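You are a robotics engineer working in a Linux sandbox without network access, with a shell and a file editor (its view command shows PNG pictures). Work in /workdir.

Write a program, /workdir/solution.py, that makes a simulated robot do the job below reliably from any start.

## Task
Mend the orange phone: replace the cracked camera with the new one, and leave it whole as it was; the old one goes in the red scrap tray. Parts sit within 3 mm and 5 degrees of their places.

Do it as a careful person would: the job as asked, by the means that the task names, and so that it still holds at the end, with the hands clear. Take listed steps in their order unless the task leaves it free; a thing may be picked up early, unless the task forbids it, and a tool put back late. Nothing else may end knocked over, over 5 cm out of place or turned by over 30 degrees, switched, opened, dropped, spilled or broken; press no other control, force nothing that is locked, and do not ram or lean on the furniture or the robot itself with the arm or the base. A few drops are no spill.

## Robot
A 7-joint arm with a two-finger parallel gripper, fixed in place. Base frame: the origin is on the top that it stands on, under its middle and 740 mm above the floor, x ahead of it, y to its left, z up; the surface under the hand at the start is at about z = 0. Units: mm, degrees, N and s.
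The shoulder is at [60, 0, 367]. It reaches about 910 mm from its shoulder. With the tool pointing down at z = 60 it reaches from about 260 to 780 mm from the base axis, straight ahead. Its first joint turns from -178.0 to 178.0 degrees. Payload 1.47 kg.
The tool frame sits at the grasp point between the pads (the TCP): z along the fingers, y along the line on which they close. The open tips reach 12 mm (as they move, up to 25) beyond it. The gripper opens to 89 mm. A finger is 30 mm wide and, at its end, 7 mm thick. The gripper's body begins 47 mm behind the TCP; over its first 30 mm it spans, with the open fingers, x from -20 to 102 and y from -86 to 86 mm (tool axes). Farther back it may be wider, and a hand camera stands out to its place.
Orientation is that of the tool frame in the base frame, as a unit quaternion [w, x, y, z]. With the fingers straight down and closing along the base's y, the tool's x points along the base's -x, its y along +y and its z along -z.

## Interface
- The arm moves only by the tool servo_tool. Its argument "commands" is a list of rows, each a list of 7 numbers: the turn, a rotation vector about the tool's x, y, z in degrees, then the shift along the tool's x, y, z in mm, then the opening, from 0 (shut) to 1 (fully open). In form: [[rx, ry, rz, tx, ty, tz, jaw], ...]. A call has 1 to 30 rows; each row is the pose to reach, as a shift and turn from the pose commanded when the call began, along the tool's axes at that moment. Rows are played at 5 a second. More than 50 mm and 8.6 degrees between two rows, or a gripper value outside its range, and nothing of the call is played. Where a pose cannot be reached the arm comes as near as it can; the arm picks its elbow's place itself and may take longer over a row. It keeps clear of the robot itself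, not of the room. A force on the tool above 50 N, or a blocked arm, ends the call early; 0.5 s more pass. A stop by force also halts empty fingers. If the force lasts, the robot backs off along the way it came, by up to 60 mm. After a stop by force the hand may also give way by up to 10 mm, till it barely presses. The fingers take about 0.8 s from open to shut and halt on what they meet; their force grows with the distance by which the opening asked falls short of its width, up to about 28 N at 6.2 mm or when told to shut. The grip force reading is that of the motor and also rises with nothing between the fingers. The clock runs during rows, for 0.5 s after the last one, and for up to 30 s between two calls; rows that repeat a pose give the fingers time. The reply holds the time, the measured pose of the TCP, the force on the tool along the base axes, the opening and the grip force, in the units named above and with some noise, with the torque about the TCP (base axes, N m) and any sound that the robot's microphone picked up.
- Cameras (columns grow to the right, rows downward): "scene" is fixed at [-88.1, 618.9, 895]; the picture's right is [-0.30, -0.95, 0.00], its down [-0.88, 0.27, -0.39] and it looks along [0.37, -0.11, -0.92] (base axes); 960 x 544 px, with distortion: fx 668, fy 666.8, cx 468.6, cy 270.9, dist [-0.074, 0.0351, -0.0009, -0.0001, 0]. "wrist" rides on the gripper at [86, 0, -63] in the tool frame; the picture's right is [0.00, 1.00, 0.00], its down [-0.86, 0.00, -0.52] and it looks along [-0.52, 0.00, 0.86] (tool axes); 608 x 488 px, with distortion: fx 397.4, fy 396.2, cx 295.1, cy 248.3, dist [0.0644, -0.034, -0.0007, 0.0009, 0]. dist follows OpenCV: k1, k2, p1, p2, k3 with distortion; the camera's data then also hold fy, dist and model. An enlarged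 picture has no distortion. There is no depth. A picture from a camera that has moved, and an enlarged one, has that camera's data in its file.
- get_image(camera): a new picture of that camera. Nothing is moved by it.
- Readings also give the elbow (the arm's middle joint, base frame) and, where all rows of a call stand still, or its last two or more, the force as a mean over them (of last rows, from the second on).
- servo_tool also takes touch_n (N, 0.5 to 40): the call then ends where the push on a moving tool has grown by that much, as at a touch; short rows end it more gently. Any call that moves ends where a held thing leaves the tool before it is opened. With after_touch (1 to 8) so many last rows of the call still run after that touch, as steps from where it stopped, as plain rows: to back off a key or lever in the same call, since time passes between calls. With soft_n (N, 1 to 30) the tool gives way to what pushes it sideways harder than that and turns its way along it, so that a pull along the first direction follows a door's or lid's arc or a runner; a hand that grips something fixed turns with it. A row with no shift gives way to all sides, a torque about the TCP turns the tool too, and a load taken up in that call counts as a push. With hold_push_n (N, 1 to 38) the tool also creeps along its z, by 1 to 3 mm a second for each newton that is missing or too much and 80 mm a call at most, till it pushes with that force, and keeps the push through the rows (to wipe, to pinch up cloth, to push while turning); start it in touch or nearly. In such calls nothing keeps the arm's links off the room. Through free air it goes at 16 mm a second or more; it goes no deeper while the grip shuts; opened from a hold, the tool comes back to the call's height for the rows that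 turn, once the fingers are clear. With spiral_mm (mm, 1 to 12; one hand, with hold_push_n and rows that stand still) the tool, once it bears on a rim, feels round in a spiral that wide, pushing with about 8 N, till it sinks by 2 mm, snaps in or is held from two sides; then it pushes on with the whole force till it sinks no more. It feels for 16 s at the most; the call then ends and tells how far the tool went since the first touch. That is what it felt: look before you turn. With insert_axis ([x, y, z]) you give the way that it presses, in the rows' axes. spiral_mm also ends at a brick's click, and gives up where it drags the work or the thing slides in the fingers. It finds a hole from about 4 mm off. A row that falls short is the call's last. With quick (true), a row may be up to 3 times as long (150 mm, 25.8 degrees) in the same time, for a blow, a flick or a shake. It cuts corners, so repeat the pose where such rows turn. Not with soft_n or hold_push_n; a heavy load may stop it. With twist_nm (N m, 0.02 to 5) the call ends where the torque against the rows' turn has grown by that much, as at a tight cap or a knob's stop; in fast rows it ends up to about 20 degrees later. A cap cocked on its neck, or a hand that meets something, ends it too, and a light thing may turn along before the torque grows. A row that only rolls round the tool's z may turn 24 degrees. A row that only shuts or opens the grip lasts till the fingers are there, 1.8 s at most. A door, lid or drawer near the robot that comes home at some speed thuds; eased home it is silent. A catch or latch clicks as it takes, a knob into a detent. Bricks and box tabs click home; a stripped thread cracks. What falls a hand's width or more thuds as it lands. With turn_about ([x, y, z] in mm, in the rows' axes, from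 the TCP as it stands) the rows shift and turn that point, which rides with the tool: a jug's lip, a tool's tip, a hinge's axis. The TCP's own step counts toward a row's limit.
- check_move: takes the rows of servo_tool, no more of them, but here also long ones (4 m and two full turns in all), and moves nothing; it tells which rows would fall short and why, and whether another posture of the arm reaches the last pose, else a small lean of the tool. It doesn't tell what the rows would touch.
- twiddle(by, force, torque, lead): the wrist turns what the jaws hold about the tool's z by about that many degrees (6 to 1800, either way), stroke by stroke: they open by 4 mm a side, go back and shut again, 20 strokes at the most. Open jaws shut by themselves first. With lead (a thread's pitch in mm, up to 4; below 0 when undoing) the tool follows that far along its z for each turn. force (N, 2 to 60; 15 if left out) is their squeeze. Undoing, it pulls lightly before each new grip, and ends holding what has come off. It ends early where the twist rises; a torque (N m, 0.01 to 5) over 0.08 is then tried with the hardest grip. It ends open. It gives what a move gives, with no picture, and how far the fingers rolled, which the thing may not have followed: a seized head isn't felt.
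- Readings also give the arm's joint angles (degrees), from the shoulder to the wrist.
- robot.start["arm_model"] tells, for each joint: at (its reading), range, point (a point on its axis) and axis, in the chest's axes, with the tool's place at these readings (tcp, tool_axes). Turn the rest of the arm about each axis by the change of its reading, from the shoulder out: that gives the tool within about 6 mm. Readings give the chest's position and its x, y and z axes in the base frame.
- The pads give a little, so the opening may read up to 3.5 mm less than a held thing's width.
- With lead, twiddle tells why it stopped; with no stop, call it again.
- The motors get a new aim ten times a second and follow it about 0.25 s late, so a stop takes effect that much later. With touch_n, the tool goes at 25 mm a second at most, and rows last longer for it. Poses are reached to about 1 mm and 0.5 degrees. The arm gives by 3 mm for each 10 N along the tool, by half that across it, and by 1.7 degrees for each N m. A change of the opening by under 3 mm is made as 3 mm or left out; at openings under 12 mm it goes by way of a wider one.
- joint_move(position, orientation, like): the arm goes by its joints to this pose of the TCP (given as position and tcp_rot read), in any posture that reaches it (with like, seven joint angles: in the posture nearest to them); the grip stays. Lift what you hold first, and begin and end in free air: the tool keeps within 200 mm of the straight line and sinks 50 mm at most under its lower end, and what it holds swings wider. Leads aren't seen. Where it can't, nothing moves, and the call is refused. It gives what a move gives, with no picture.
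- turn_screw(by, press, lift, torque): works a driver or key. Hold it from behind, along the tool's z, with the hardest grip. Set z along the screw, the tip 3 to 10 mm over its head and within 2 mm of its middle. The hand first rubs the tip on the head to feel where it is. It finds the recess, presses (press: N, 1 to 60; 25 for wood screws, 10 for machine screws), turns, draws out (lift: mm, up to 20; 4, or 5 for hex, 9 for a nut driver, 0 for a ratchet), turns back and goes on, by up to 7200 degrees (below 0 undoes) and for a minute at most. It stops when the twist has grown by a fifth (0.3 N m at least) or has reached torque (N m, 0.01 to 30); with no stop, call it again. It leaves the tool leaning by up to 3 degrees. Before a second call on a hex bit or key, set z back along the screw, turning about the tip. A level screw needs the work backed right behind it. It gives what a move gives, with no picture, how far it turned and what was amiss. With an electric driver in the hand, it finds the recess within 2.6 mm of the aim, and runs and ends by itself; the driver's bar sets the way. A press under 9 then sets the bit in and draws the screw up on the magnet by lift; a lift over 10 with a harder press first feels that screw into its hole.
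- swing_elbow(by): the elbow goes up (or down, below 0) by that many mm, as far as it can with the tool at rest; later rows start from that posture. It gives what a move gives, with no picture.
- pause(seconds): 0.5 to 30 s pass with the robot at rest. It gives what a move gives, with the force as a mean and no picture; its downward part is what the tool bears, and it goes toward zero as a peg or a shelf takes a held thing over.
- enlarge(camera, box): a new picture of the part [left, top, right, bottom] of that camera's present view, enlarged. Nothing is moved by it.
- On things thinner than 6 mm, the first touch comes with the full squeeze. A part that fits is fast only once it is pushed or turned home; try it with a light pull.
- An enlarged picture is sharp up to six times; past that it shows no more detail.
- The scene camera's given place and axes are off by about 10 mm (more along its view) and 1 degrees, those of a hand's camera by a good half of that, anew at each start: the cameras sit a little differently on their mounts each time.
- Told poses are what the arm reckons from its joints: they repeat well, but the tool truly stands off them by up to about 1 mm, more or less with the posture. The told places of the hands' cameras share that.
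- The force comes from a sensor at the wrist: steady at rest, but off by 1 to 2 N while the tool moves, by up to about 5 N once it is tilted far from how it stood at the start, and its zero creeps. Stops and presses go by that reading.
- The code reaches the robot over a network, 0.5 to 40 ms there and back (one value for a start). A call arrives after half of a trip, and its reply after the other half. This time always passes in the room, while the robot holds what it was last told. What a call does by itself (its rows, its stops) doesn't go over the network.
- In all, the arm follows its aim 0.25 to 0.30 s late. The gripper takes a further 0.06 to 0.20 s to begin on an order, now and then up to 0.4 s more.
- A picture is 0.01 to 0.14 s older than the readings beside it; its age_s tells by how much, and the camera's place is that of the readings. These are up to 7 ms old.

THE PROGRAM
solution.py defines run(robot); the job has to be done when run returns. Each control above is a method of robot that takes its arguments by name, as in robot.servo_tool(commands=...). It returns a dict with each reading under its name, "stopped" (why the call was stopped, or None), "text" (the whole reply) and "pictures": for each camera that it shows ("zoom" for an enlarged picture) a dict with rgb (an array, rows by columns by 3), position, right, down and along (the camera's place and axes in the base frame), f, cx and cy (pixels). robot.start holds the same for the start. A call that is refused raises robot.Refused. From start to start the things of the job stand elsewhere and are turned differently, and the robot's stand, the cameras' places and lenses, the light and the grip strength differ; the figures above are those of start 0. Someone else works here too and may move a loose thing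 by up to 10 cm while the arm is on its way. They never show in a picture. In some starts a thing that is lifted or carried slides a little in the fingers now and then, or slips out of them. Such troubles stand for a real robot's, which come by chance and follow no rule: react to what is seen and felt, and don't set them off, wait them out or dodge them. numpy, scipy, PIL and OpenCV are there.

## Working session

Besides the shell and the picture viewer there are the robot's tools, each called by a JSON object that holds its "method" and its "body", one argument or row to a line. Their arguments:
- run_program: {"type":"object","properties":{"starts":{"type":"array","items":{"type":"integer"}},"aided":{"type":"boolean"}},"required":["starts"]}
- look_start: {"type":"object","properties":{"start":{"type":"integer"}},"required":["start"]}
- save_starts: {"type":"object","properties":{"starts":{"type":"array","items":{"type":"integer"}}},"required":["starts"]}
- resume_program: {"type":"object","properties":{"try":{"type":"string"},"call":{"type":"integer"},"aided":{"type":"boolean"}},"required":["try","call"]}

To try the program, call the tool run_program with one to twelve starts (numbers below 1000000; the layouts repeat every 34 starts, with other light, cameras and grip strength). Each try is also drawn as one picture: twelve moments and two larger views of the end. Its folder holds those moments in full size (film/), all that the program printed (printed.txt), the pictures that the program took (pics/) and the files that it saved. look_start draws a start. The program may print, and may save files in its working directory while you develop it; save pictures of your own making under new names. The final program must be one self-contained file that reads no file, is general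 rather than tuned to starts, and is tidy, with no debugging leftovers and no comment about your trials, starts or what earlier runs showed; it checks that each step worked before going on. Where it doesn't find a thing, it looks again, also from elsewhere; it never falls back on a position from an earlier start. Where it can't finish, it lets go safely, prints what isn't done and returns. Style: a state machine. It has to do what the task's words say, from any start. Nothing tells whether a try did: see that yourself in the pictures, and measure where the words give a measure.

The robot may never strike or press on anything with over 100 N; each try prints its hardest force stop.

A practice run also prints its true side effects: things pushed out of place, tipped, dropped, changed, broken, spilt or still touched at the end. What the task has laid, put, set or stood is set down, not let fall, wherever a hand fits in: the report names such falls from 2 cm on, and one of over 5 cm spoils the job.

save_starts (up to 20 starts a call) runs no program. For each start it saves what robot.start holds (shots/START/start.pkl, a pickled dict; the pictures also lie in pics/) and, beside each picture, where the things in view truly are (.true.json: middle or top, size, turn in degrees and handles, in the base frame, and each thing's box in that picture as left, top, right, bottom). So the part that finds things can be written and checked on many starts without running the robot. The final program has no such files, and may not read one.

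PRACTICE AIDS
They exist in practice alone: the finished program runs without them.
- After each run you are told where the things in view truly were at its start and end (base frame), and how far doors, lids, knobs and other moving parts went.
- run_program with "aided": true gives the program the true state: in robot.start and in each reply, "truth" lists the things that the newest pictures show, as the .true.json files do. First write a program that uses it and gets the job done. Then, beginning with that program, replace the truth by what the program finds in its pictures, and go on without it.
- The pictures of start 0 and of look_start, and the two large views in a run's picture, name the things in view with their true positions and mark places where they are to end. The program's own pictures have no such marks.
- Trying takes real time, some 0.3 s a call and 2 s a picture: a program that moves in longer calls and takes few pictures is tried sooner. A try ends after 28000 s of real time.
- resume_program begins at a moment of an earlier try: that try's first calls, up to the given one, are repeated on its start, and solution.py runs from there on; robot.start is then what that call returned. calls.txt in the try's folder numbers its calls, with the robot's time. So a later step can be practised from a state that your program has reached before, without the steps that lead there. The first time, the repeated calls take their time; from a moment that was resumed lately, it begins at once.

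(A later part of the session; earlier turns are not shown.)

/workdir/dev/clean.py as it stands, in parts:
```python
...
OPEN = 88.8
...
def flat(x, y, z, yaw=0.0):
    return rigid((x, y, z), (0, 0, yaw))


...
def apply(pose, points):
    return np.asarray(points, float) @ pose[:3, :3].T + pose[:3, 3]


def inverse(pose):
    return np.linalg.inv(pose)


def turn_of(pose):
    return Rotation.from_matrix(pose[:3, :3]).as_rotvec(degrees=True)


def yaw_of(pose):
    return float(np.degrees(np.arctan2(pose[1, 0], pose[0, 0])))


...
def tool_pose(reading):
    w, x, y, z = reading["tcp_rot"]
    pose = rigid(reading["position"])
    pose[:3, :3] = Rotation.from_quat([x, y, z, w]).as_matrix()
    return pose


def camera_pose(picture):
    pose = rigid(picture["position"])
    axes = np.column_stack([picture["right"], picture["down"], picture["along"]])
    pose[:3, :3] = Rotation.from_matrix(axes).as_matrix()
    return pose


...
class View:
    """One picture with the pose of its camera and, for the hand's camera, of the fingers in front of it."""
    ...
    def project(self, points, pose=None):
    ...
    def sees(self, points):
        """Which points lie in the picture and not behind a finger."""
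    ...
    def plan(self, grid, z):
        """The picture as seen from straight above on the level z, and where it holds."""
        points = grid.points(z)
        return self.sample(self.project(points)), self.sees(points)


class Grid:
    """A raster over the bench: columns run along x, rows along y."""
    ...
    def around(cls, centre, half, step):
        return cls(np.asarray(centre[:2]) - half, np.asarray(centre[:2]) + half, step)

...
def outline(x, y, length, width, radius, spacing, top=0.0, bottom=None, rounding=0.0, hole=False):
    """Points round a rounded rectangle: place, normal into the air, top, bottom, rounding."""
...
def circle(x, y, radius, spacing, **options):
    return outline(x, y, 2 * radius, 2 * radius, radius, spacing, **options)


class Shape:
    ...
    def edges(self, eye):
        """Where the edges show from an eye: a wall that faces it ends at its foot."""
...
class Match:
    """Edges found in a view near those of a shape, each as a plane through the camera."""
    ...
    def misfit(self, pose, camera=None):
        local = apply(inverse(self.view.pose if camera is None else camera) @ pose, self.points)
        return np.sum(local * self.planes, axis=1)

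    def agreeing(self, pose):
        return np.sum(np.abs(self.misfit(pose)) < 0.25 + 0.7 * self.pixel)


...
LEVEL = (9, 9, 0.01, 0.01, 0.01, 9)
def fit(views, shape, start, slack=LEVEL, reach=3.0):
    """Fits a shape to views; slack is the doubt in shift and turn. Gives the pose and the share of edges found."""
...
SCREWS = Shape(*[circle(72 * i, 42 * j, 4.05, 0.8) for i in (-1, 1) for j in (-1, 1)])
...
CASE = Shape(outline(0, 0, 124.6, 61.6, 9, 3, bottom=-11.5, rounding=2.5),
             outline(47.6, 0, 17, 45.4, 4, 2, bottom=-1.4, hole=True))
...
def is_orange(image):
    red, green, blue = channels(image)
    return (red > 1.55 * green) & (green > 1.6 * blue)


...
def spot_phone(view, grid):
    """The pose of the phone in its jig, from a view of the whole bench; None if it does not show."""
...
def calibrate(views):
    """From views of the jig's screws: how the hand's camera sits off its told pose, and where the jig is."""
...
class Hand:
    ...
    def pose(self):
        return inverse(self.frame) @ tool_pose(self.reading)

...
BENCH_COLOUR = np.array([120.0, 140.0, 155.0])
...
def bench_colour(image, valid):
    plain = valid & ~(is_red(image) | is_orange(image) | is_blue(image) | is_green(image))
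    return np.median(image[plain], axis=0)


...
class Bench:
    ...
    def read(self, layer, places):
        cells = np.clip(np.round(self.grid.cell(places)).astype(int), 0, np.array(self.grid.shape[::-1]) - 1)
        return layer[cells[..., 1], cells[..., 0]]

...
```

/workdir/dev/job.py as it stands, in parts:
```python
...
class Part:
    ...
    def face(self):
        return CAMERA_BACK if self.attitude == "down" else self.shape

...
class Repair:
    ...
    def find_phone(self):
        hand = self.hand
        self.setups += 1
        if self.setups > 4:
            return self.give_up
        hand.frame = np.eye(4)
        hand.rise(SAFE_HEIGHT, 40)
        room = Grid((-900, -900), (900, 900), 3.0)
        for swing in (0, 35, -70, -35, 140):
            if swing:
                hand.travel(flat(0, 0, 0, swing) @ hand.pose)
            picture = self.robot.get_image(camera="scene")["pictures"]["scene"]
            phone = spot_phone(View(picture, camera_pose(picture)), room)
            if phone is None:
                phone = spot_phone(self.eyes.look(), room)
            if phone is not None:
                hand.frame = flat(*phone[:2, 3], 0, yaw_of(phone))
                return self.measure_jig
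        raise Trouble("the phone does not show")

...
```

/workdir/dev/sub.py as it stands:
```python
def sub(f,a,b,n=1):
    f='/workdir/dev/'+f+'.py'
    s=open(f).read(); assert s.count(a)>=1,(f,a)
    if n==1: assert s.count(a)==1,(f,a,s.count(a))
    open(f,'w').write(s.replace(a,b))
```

View /tmp/m1.png

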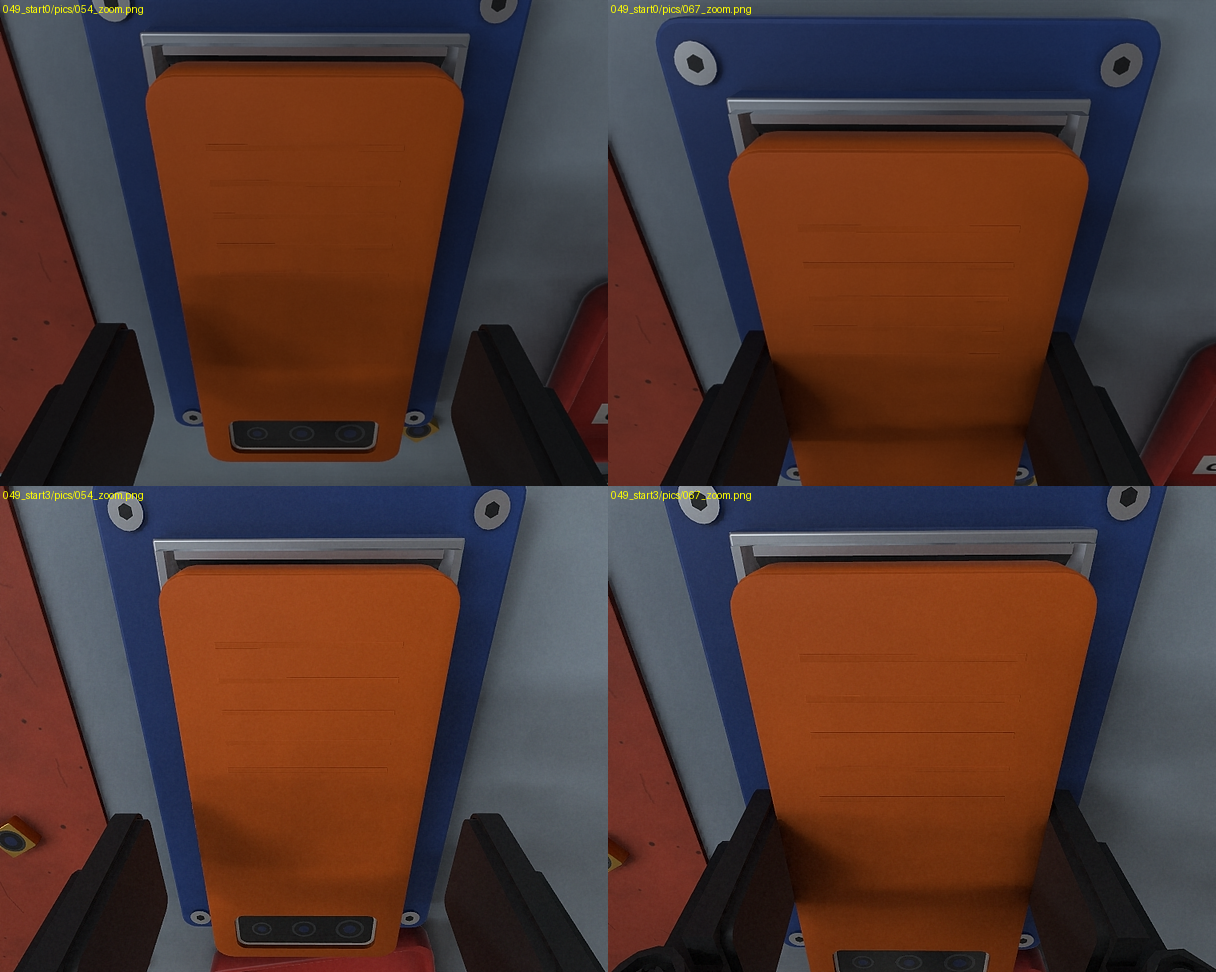

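```bash
cd /workdir; cat > dev/replay.py <<'EOF'
import sys, glob, json, pickle, os
exec(''.join(open(f'/workdir/dev/{n}.py').read() for n in ('core','vis','hand','bench','job')))
from PIL import Image
np.set_printoptions(suppress=True,linewidth=170,precision=2)
def load(path):
    p=json.load(open(path[:-4]+'.json')); p['rgb']=np.array(Image.open(path).convert('RGB')); return p
def six(T): return np.r_[T[:3,3],turn_of(T)]
_s=pickle.load(open('/workdir/shots/0/start.pkl','rb'))
MOUNT=inverse(tool_pose(_s))@camera_pose(_s['pictures']['wrist'])
class Run:
    def __init__(s,d,verbose=False):
        s.d=f'/workdir/runs/{d}'; s.files=sorted(glob.glob(s.d+'/pics/*.png'))
        s.frame=np.eye(4); s.error=np.eye(4); s.gains=np.ones(3)
        f=[x for x in s.files if not os.path.basename(x).startswith('000')]
        p=load(f[0]); phone=spot_phone(View(p,camera_pose(p)),Grid((-900,-900),(900,900),3.0))
        s.frame=flat(*phone[:2,3],0,yaw_of(phone))
        grid=Grid.around((-40,0),170,2.0)
        s.gains=BENCH_COLOUR/bench_colour(*s.view(f[1]).plan(grid,0))
        phone=spot_phone(s.view(f[2]),grid); s.frame=s.frame@flat(*phone[:2,3],0,yaw_of(phone))
        s.calfiles=f[3:9]; s.frame0=s.frame
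        s.views=[s.view(x) for x in f[3:9]]
        e,j,share=calibrate(s.views); s.error=e; s.frame=s.frame@j; s.share=share
        if verbose: print(d,'error',six(e),'jig',six(j),'share',round(share,2))
    def view(s,f,w=OPEN):
        if isinstance(f,int): f=glob.glob(s.d+f'/pics/{f:03d}_*.png')[0]
        p=load(f); told=inverse(s.frame)@camera_pose(p)
        return View(p,told@s.error,told@inverse(MOUNT),w,s.gains)
def draw(view,shape,pose,size=(608,488),r=2):
    im=np.clip(view.rgb,0,255).astype(np.uint8); im=cv2.resize(im,None,fx=2,fy=2)
    pts=apply(pose,shape.edges(apply(inverse(pose),view.pose[:3,3]))); px=view.project(pts)
    for p,s in zip(px,view.sees(pts)): cv2.circle(im,tuple(np.round(p*2+0.5).astype(int).tolist()),r,(0,255,0) if s else (255,0,255),-1)
    return cv2.resize(im,size,interpolation=cv2.INTER_AREA)
def sheet(ims,cols,path='/tmp/m1.png'):
    ims=ims+[ims[0]*0]*(-len(ims)%cols); Image.fromarray(np.vstack([np.hstack(ims[k:k+cols]) for k in range(0,len(ims),cols)])).save(path)
EOF
cat > /tmp/a.py <<'EOF'
exec(open('/workdir/dev/replay.py').read())
for d in ['049_start0','049_start3','049_start5','049_start7','049_start9','049_start10','043_start3','043_start2','043_start4','043_start6','033_start8','033_start12','032_start17','033_start13']:
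    try: r=Run(d,True)
    except Exception as e: print(d,e)
EOF
python3 /tmp/a.py
```

```text
049_start0 error [-0.36 -3.08 10.78 -0.22  0.45 -0.31] jig [0.1  2.28 0.   0.   0.   0.43] share 0.86
049_start3 error [-0.73  5.6   8.78  0.39 -0.62  0.11] jig [ 2.76 -5.08  0.    0.    0.   -0.33] share 0.88
049_start5 error [ 5.47 -5.18 -3.58  0.15  0.47  0.35] jig [-7.76 10.43  0.    0.    0.   -0.  ] share 0.9
049_start7 error [ 2.14 -0.79  4.86  0.33 -0.64  0.49] jig [-2.69 -1.12  0.    0.    0.   -0.77] share 0.89
049_start9 error [-5.33 -2.76  4.35  0.44 -0.1   0.39] jig [-6.95 -5.8   0.    0.    0.   -0.42] share 0.88
049_start10 error [ 2.07  2.09 -6.38 -0.52 -0.47  0.46] jig [ 7.29  0.69  0.    0.    0.   -0.72] share 0.61
043_start3 error [-0.45  5.91  8.89  0.48 -0.67  0.15] jig [ 2.99 -4.9   0.    0.    0.   -0.36] share 0.88
043_start2 error [ 0.66  6.77 -0.08  0.12 -0.36  0.6 ] jig [ 7.17 -1.1   0.    0.    0.   -0.77] share 0.89
043_start4 error [ 2.8   0.38  7.37 -0.47  0.22 -0.42] jig [5.04 4.02 0.   0.   0.   0.43] share 0.85
043_start6 error [ 3.71 -0.81  0.64  0.39  0.    0.14] jig [-5.08  3.47  0.    0.    0.   -0.15] share 0.89
033_start8 error [ 0.22  5.27  5.99 -0.04  0.13  0.31] jig [ 5.71  1.62  0.    0.    0.   -0.14] share 0.86
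033_start12 error [ 1.64  0.11 -6.96 -0.31 -0.2   0.05] jig [ 1.97  0.07  0.    0.    0.   -0.08] share 0.9
032_start17 error [-0.52 -0.04  3.3  -0.16 -0.64 -0.56] jig [ 3.89 -5.57  0.    0.    0.    0.13] share 0.89
033_start13 error [ 0.94 -0.    2.76 -0.18 -0.3   0.12] jig [ 0.7  -1.53  0.    0.    0.   -0.18] share 0.9
```

```bash
cd /workdir; cat > /tmp/a.py <<'EOF'
exec(open('/workdir/dev/replay.py').read())
ims=[]
for d in ['049_start0','049_start3','049_start10']:
    r=Run(d,True)
    vs=[r.view(f) for f in r.calfiles]
    p,s=fit(vs,CASE,flat(0,0,36),(4,4,4,.01,.01,4),3); print('all cal',six(p),s)
    for v in vs:
        p,s=fit([v],CASE,flat(0,0,36),(4,4,4,.01,.01,4),3); print('  ',six(v.tool)[:3],six(p),round(s,2), [round(float(np.sqrt(np.mean(m**2))),2) for m in [Match(v,SCREWS,flat(0,0,12),1).misfit(flat(0,0,12))]])
    zs=[f for f in r.files if 'zoom' in f and 50<int(os.path.basename(f)[:3])<70]
    for f,w in zip(zs,(70.6,61.6)):
        v=r.view(f,w); p,s=fit([v],CASE,flat(0,0,36),(4,4,4,.01,.01,4),3); print(f[-12:],six(v.tool)[:3],six(p),round(s,2))
        p2,s2=fit([v],SCREWS,flat(0,0,12),(4,4,4,.01,.01,4),3); print('   screws',six(p2),round(s2,2))
        ims.append(draw(v,CASE,flat(0,0,36),r=3))
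sheet(ims,2)
EOF
python3 /tmp/a.py
```

```text
049_start0 error [-0.36 -3.08 10.78 -0.22  0.45 -0.31] jig [0.1  2.28 0.   0.   0.   0.43] share 0.86
all cal [ 0.08  0.07 36.34 -0.    0.    0.01] 0.9314814814814815
   [  2.45  58.27 160.55] [ 0.03  0.09 36.49 -0.    0.   -0.02] 0.96 [0.08]
   [ -0.76 -61.68 159.3 ] [-0.01 -0.08 36.59  0.    0.   -0.01] 0.96 [0.08]
   [  4.78  -2.41 125.42] [-0.16  0.02 36.54 -0.    0.   -0.  ] 0.96 [0.07]
   [  0.01  -2.71 130.36] [-0.55  0.29 36.98  0.    0.    0.  ] 0.99 [0.1]
   [  0.13  -3.27 130.91] [ 0.26  0.44 36.8   0.    0.    0.05] 0.98 [0.06]
   [ -1.08  -3.45 140.18] [ 0.18  0.13 36.46 -0.   -0.   -0.01] 0.85 [0.11]
054_zoom.png [-0.03  0.03 69.91] [-0.29 -0.09 36.1  -0.    0.    0.  ] 0.94
   screws [-0.11 -0.1  11.98 -0.    0.   -0.02] 0.93
067_zoom.png [-0.3   0.02 48.45] [-0.36 -0.21 36.35 -0.    0.   -0.02] 0.6
   screws [-0.14 -0.2  11.94  0.    0.   -0.  ] 0.78
049_start3 error [-0.73  5.6   8.78  0.39 -0.62  0.11] jig [ 2.76 -5.08  0.    0.    0.   -0.33] share 0.88
all cal [ 0.07  0.07 36.43 -0.    0.   -0.  ] 0.9388888888888889
   [ -1.81  65.12 160.2 ] [ 0.05  0.28 36.71 -0.    0.   -0.  ] 0.97 [0.1]
   [ -2.21 -53.87 159.92] [-0.02 -0.17 36.78 -0.    0.    0.01] 0.97 [0.15]
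   [  2.88   6.22 124.28] [-0.12  0.02 36.44  0.   -0.   -0.05] 0.95 [0.1]
   [ -1.75   4.9  129.98] [-0.48  0.31 36.96  0.    0.    0.04] 0.99 [0.12]
   [ -2.36   5.42 129.93] [ 0.17  0.26 36.83  0.    0.    0.01] 0.98 [0.13]
   [ -2.51   5.14 140.  ] [ 0.03  0.18 36.6  -0.   -0.   -0.04] 0.85 [0.1]
054_zoom.png [ 1.94  0.79 69.86] [ 0.02  1.32 38.94 -0.   -0.   -0.02] 0.94
   screws [ 1.07  1.4  14.29  0.   -0.   -0.07] 0.96
067_zoom.png [ 5.1   1.43 48.12] [-0.12  1.35 38.45  0.   -0.   -0.07] 0.93
   screws [ 1.82 -0.93 11.42 -0.    0.   -1.06] 0.45
049_start10 error [ 2.07  2.09 -6.38 -0.52 -0.47  0.46] jig [ 7.29  0.69  0.    0.    0.   -0.72] share 0.61
all cal [ 0.16  0.14 36.55  0.    0.    0.02] 0.9435185185185185
   [ -7.43  58.61 160.25] [ 0.07  0.25 36.6  -0.    0.   -0.02] 0.97 [0.21]
   [ -6.36 -60.7  159.74] [ 0.73  0.06 36.09 -0.    0.   -0.2 ] 0.98 [0.43]
   [ -1.06  -1.2  124.94] [-0.53  0.35 36.97 -0.   -0.   -0.02] 0.99 [0.38]
   [ -7.22  -1.89 129.11] [-0.13  0.26 37.02  0.    0.    0.07] 0.99 [0.37]
   [ -6.54  -1.46 129.92] [ 0.7   0.09 36.58  0.    0.    0.06] 0.98 [0.31]
   [ -7.44  -2.01 140.01] [-0.06  0.1  36.33  0.   -0.   -0.02] 0.83 [0.17]
053_zoom.png [-0.06 -1.07 69.95] [-0.32  0.47 36.2  -0.   -0.   -0.1 ] 0.97
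   screws [ 0.89  0.25 11.26 -0.    0.    0.  ] 0.94
065_zoom.png [ 0.31  0.21 48.88] [-0.29  0.68 35.93 -0.    0.   -0.07] 0.94
   screws [ 1.02  0.45 11.17 -0.    0.    0.06] 0.77
```

View /tmp/m1.png

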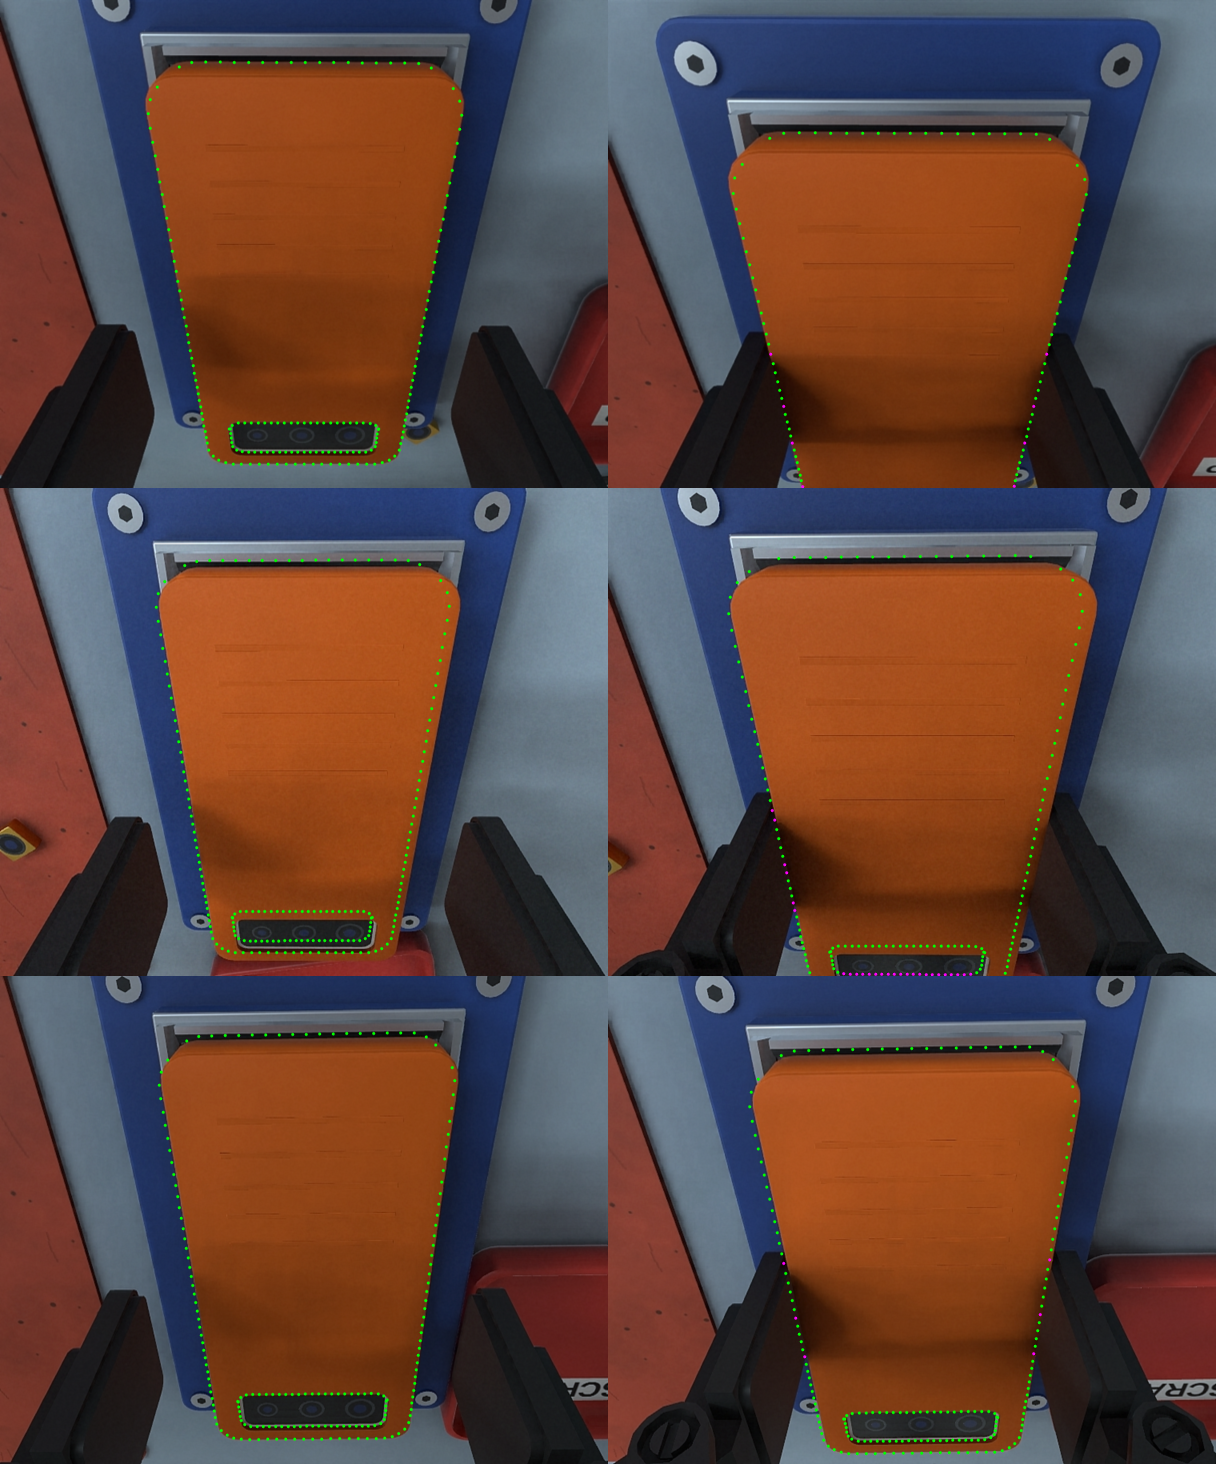

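```bash
cd /workdir; cat > /tmp/a.py <<'EOF'
exec(open('/workdir/dev/replay.py').read())
import sys
for d in sys.argv[1:]:
    r=Run(d,True)
    for f in r.files[11:]:
        if 'scene' in f: continue
        v=r.view(f,66)
        if np.hypot(*v.tool[:2,3])>70 or v.tool[2,3]>170: continue
        p,s=fit([v],SCREWS,flat(0,0,12),(4,4,4,.01,.01,1),3.5)
        m=Match(v,SCREWS,p,0.8)
        if m.seen>50: print(f[-13:],six(v.tool)[:3],round(yaw_of(v.tool)),six(p)[[0,1,2,5]],round(s,2),m.seen,m.agreeing(p))
EOF
python3 /tmp/a.py 049_start3 049_start10 049_start9
```

```text
049_start3 error [-0.73  5.6   8.78  0.39 -0.62  0.11] jig [ 2.76 -5.08  0.    0.    0.   -0.33] share 0.88
/054_zoom.png [ 1.94  0.79 69.86] -180 [ 1.07  1.4  14.29 -0.07] 0.96 128 123
/067_zoom.png [ 5.1   1.43 48.12] 180 [ 1.59 -0.35 11.85 -0.74] 0.44 108 44
/086_zoom.png [ 0.91  0.72 71.1 ] 180 [ 0.98  1.42 14.11 -0.08] 1.0 106 106
/098_zoom.png [ 4.06  1.44 47.95] 179 [ 0.74  1.21 12.76  0.17] 0.65 110 80
/117_zoom.png [37.21  0.61 72.73] 180 [-1.3  -0.04 14.64 -0.19] 0.4 64 28
/146_zoom.png [49.14  0.67 73.31] 180 [ 1.04 -1.84 11.18  0.19] 0.2 64 16
/298_zoom.png [49.71  1.22 65.52] 179 [-4.53 -0.13 14.67  0.06] 0.21 64 16
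/317_zoom.png [51.01  1.29 74.24] 179 [-0.18 -0.37 11.84  0.08] 0.83 64 64
/344_zoom.png [39.3   1.35 66.7 ] 180 [ 0.19 -0.04 12.28  0.01] 0.07 60 5
/368_zoom.png [39.12  1.71 73.34] 180 [-0.05 -0.03 11.98  0.05] 0.83 64 64
/394_zoom.png [ 0.65  1.92 64.73] 179 [-0.21  0.12 11.78  0.04] 0.73 128 93
/418_zoom.png [ 0.33  2.12 72.48] 179 [-0.18  0.2  11.92  0.04] 1.0 106 106
446_wrist.png [ 0.49  1.71 76.61] 179 [-0.25 -0.06 12.18  0.03] 0.5 128 64
/450_zoom.png [ 0.28  1.48 65.91] 179 [-0.23  0.33 12.37  0.04] 0.5 128 64
/477_zoom.png [ 1.05  1.05 72.61] 180 [-0.26  0.12 11.88  0.01] 1.0 118 118
/493_zoom.png [  1.34   1.02 159.41] 180 [ 0.15  0.12 11.8   0.01] 1.0 128 128
/509_zoom.png [  1.1    0.38 159.96] 180 [ 0.18 -0.14 12.02  0.02] 1.0 128 128
049_start10 error [ 2.07  2.09 -6.38 -0.52 -0.47  0.46] jig [ 7.29  0.69  0.    0.    0.   -0.72] share 0.61
/053_zoom.png [-0.06 -1.07 69.95] 180 [ 0.89  0.25 11.25  0.  ] 0.94 99 93
/065_zoom.png [ 0.31  0.21 48.88] 180 [ 1.03  0.44 11.15  0.06] 0.79 108 85
/084_zoom.png [ 0.45 -0.87 70.37] 180 [ 0.85  0.14 11.3   0.02] 0.98 89 87
/096_zoom.png [ 0.9   0.35 49.12] 180 [ 1.28  0.43 11.57  0.07] 0.81 84 68
/115_zoom.png [37.21  0.23 72.77] -180 [ 0.94  0.65 11.58  0.11] 0.81 64 62
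/144_zoom.png [48.62 -1.05 74.1 ] 180 [ 0.86  0.75 11.91  0.07] 0.47 56 36
/283_zoom.png [49.35  1.08 66.95] 180 [ 1.8  -0.76 11.19 -0.12] 0.18 64 13
/300_zoom.png [49.14  0.87 73.25] 180 [ 0.71  0.62 11.73  0.09] 0.76 58 58
/326_zoom.png [38.41  1.46 66.98] 180 [ 0.02  1.15 12.01  0.09] 0.14 57 10
/351_zoom.png [38.39 -0.18 71.83] 180 [ 0.81  0.44 11.61  0.11] 0.83 64 64
/377_zoom.png [ 1.26  0.38 64.23] 180 [-3.73  2.75 15.17 -0.36] 0.33 55 25
/404_zoom.png [ 1.19  0.51 69.44] 179 [ 0.81  0.42 11.28  0.06] 1.0 80 80
431_wrist.png [-0.12 -0.53 77.06] 180 [ 0.84  0.32 12.25 -0.03] 0.5 128 64
/436_zoom.png [ 0.33 -0.03 64.12] 179 [ 0.89  0.33 12.08 -0.2 ] 0.45 105 50
/463_zoom.png [ 0.38  0.68 70.5 ] 180 [ 0.87  0.34 11.27  0.03] 0.91 104 96
/478_zoom.png [  1.1   -0.54 158.99] 180 [ 0.51  0.26 11.3  -0.02] 1.0 104 104
049_start9 error [-5.33 -2.76  4.35  0.44 -0.1   0.39] jig [-6.95 -5.8   0.    0.    0.   -0.42] share 0.88
/055_zoom.png [-0.43  0.31 69.26] -180 [-0.05  0.02 11.73  0.01] 0.91 87 79
/068_zoom.png [-0.68  0.18 48.21] -180 [ 0.02  0.04 11.76 -0.01] 0.8 125 100
/087_zoom.png [ 0.13  0.7  70.56] -180 [ 0.03  0.33 12.02  0.01] 0.96 74 74
/099_zoom.png [ 0.29  0.14 48.49] 180 [ 0.02 -0.08 11.96  0.01] 0.84 128 108
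/118_zoom.png [36.75  0.81 72.74] 180 [ 0.21  0.16 11.96  0.04] 0.72 64 55
/150_zoom.png [47.14  0.42 73.64] 180 [-0.07  0.19 11.89  0.03] 0.6 64 47
/357_zoom.png [46.55  0.11 66.12] -180 [ 3.89 -1.54  7.4   0.71] 0.13 64 9
/378_zoom.png [46.29  0.72 74.23] -180 [-0.14 -0.03 12.24  0.03] 0.83 64 64
/403_zoom.png [36.17  0.35 67.52] 180 [ 0.35  0.79 12.19  0.08] 0.07 62 5
/429_zoom.png [36.82  0.43 72.44] -180 [ 0.    0.18 11.96  0.03] 0.83 64 64
/454_zoom.png [ 0.45  0.76 65.1 ] -180 [ 0.03  0.03 11.83  0.03] 0.54 122 67
/483_zoom.png [-0.2   0.17 70.28] 180 [-0.03  0.08 11.71  0.02] 1.0 82 82
513_wrist.png [-6.28  0.87 77.39] -180 [-0.04  0.32 11.99  0.01] 0.5 128 64
/517_zoom.png [-5.65  0.67 65.48] -179 [-0.01  0.08 11.89  0.03] 0.53 128 68
/531_zoom.png [-4.27 -0.04 63.74] -180 [ 0.16  0.33 11.87  0.01] 0.55 128 70
/543_zoom.png [-3.96  0.51 65.33] -179 [ 0.09  0.11 11.79  0.03] 0.56 128 72
587_wrist.png [-6.07  0.44 77.1 ] -180 [-0.1   0.08 11.93 -0.  ] 0.5 128 64
/591_zoom.png [-3.96  1.89 65.79] -180 [-0.02  0.01 11.81  0.01] 0.56 120 67
/603_zoom.png [-4.93 -0.09 64.5 ] -180 [ 0.11  0.07 11.94  0.03] 0.57 128 73
/617_zoom.png [-3.92 -0.29 65.66] -179 [-0.05  0.1  11.85  0.03] 0.58 128 74
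```

```bash
cd /workdir; ls runs/049_start3 runs/049_start3/film; grep -n joint_move runs/049_start3/calls.txt runs/049_start10/calls.txt runs/049_start9/calls.txt runs/049_start0/calls.txt; grep -v '^ ' runs/049_start3/log.txt | head -40
```

```text
runs/049_start3:
calls.txt
film
film.png
log.txt
pics
printed.txt
solution.py

runs/049_start3/film:
00_0s.png
01_17s.png
02_57s.png
03_82s.png
04_107s.png
05_152s.png
06_192s.png
07_268s.png
08_333s.png
09_415s.png
10_582s.png
11_630s.png
runs/049_start3/calls.txt:3:3 6.7 s joint_move
runs/049_start3/calls.txt:165:165 231.5 s joint_move
runs/049_start10/calls.txt:3:3 3.6 s joint_move
runs/049_start10/calls.txt:166:166 223.8 s joint_move
runs/049_start9/calls.txt:3:3 7.4 s joint_move
runs/049_start9/calls.txt:170:170 240.9 s joint_move
runs/049_start9/calls.txt:238:238 338.5 s joint_move
runs/049_start0/calls.txt:3:3 3.9 s joint_move
runs/049_start0/calls.txt:169:169 228.7 s joint_move
find_phone new camera call 0 t 0.0
measure_jig new camera call 2 t 0.8
check_new_camera new camera call 28 t 32.7
pull_off bumper case call 42 t 47.1
lay_aside bumper case call 58 t 67.1
pull_off rear shell call 68 t 84.4
lay_aside rear shell call 83 t 104.1
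pull_off top shield call 93 t 121.4
lay_aside top shield call 108 t 141.4
pull_off lens bracket call 118 t 158.5
lay_aside lens bracket call 132 t 177.2
pull_off cracked camera call 142 t 194.2
scrap cracked camera call 155 t 213.0
fetch cracked camera call 169 t 236.0
fetch new camera call 179 t 248.3
pick_up new camera call 185 t 256.0
seat new camera call 198 t 272.9
press_from_above new camera call 222 t 308.0
check_seat new camera call 231 t 321.6
fetch lens bracket call 240 t 332.6
pick_up lens bracket call 244 t 339.4
seat lens bracket call 256 t 354.5
check_seat lens bracket call 275 t 379.9
fetch top shield call 283 t 388.0
pick_up top shield call 286 t 393.1
seat top shield call 299 t 408.9
check_seat top shield call 323 t 443.4
fetch rear shell call 331 t 451.7
pick_up rear shell call 334 t 456.3
seat rear shell call 347 t 473.0
check_seat rear shell call 371 t 518.3
fetch bumper case call 379 t 526.4
pick_up bumper case call 382 t 531.7
seat bumper case call 397 t 548.1
check_seat bumper case call 427 t 593.9
final_check bumper case call 435 t 602.1
!! 445 the bumper case does not sit right
recover bumper case call 445 t 613.2
final_check bumper case call 451 t 619.3
```

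```bash
cd /workdir; cat > /tmp/a.py <<'EOF'
exec(open('/workdir/dev/replay.py').read())
ims=[]
r=Run('049_start9')
for n,u,vv,z in ((517,-5.1,0.6,54.2),(543,-4.4,0,54.2),(591,-4.4,1.4,53.9)):
    v=r.view(n,61.6)
    for sl in (0,-4,4):
        p,s=fit([v],CASE,flat(u+sl,vv,z),(4,1,2,.01,2,2),4); print(n,sl,six(p),round(s,2))
    p,s=fit([v],CASE,flat(u,vv,z),(4,1,2,.01,2,2),4)
    ims.append(draw(v,CASE,p,size=(1216,976),r=3)[:500])
sheet(ims,1)
EOF
python3 /tmp/a.py
```

```text
517 0 [-5.07  0.42 54.11 -0.    0.28  0.55] 0.57
517 -4 [-10.6    0.37  54.11   0.     0.2    0.5 ] 0.59
517 4 [-0.77  0.46 54.1  -0.    0.25  0.52] 0.53
543 0 [-4.57  0.3  54.35  0.    0.05  0.36] 0.58
543 -4 [-9.57  0.27 54.35  0.   -0.06  0.35] 0.65
543 4 [-4.57  0.3  54.35  0.    0.05  0.36] 0.58
591 0 [-4.93  1.72 53.89  0.    0.21  0.25] 0.61
591 -4 [-10.06   1.7   53.88   0.     0.13   0.25] 0.58
591 4 [-0.85  1.74 53.87  0.    0.19  0.25] 0.55
```

View /tmp/m1.png

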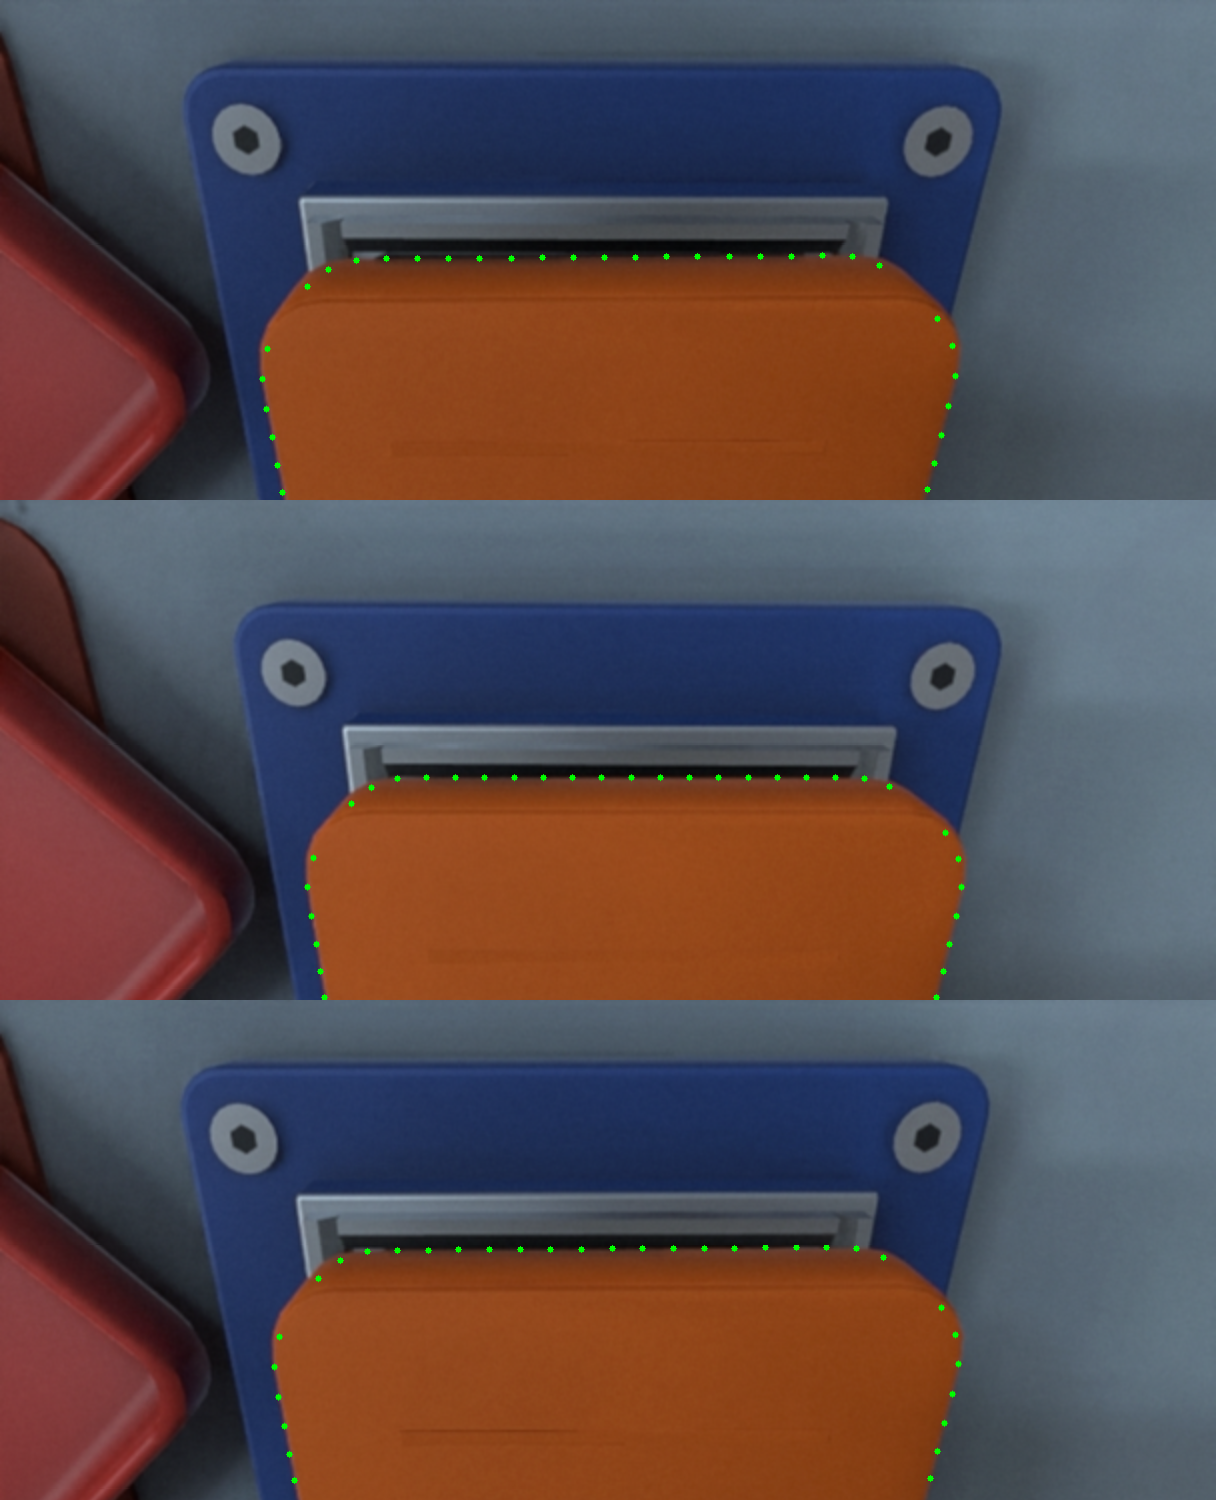

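```bash
cd /workdir/dev; python3 - <<'EOF'
from sub import sub
sub('vis','''    """The edges of a thing, about the middle of its top face."""

    def __init__(self, *curves):
        table = np.vstack(curves)
''','''    """The edges of a thing, about the middle of its top face; border tests the colours inside and outside them."""

    def __init__(self, *curves, border=None):
        table = np.vstack(curves)
        self.border = border
''')
sub('vis','''        count = int(np.ceil(reach / step)) + 3
''','''        count = int(np.ceil(reach / step)) + 8
''')
sub('vis','''        merit = peaks *''','''        if shape.border is not None and self.pixel < 0.5:
            peaks[:, 6:-6] &= shape.border(colours[:, :-14], colours[:, 14:])
        merit = peaks *''')
sub('vis','''             outline(47.6, 0, 17, 45.4, 4, 2, bottom=-1.4, hole=True))''','''             outline(47.6, 0, 17, 45.4, 4, 2, bottom=-1.4, hole=True),
             border=lambda inside, outside: (inside[..., 0] > 1.3 * inside[..., 2] + 6) & ~is_orange(outside))''')
sub('vis','''def fit(views, shape, start, slack=LEVEL, reach=3.0):
    """Fits a shape to views; slack is the doubt in shift and turn. Gives the pose and the share of edges found."""
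''','''def fit(views, shape, start, slack=LEVEL, reach=3.0, shown=0.6):
    """Fits a shape to views and gives its pose and the share of its edges that were found.

    slack is the doubt in shift and turn, shown the share of the shape that has to be in sight.
    """
''')
sub('vis','max(match.seen, 0.6 * match.total)','max(match.seen, shown * match.total)')
sub('job','slack, reach)\n            if share > best_share:','slack, reach, 0.4)\n            if share > best_share:')
EOF
cat > /tmp/a.py <<'EOF'
exec(open('/workdir/dev/replay.py').read())
for d,L in (('049_start9',((55,0,0,36,70),(68,0,0,36,61.6),(517,-5.1,0.6,54.2,61.6),(531,-3.7,-.7,52.7,61.6),(543,-4.4,0,54.2,61.6),(591,-4.4,1.4,53.9,61.6))),('049_start0',((54,0,0,36,70),(67,0,0,36,61.6)))):
  r=Run(d,True)
  for n,u,vv,z,w in L:
    v=r.view(n,w)
    print(n,[ (six(p)[[0,1,2]],round(s,2)) for p,s in [fit([v],CASE,flat(u+sl,vv,z),(4,1,2,.01,2,2),4,0.4) for sl in (0,-2,2,-4,4)]])
EOF
python3 /tmp/a.py | sed 's/array//g; s/np.float64//g'
```

```text
049_start9 error [-5.33 -2.77  4.34  0.44 -0.1   0.39] jig [-6.94 -5.8   0.    0.    0.   -0.42] share 0.88
55 [(([-0.32,  0.02, 36.14]), (0.95)), (([-0.32,  0.02, 36.14]), (0.95)), (([-0.32,  0.02, 36.14]), (0.95)), (([-0.32,  0.02, 36.14]), (0.95)), (([-0.31,  0.02, 36.14]), (0.95))]
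68 [(([-0.28,  0.05, 36.17]), (0.75)), (([-0.28,  0.05, 36.17]), (0.75)), (([-0.28,  0.05, 36.17]), (0.75)), (([-0.28,  0.05, 36.17]), (0.75)), (([-0.28,  0.05, 36.17]), (0.75))]
517 [(([-5.08,  0.42, 54.12]), (0.77)), (([-5.73,  0.4 , 54.13]), (0.77)), (([-5.08,  0.42, 54.12]), (0.78)), (([-5.73,  0.4 , 54.13]), (0.77)), (([-5.07,  0.42, 54.12]), (0.78))]
531 [(([-4.51, -0.18, 52.75]), (0.79)), (([-4.51, -0.18, 52.75]), (0.79)), (([-4.51, -0.18, 52.75]), (0.79)), (([-4.52, -0.18, 52.75]), (0.8)), (([-4.51, -0.18, 52.75]), (0.79))]
543 [(([-4.58,  0.3 , 54.36]), (0.83)), (([-4.58,  0.3 , 54.36]), (0.83)), (([-4.58,  0.3 , 54.36]), (0.83)), (([-4.58,  0.3 , 54.36]), (0.83)), (([-4.58,  0.3 , 54.36]), (0.83))]
591 [(([-4.93,  1.72, 53.89]), (0.8)), (([-4.94,  1.72, 53.89]), (0.8)), (([-4.93,  1.72, 53.89]), (0.8)), (([-4.94,  1.72, 53.89]), (0.8)), (([-4.93,  1.72, 53.89]), (0.8))]
049_start0 error [-0.36 -3.08 10.77 -0.22  0.45 -0.31] jig [0.11 2.28 0.   0.   0.   0.43] share 0.86
54 [(([-0.27, -0.09, 36.29]), (0.94)), (([-0.27, -0.09, 36.29]), (0.94)), (([-0.27, -0.09, 36.29]), (0.94)), (([-0.27, -0.09, 36.29]), (0.94)), (([-0.26, -0.09, 36.29]), (0.94))]
67 [(([-0.38, -0.21, 36.34]), (0.82)), (([-0.38, -0.21, 36.34]), (0.82)), (([-0.38, -0.21, 36.34]), (0.82)), (([-0.38, -0.21, 36.34]), (0.82)), (([-0.38, -0.21, 36.34]), (0.82))]
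```

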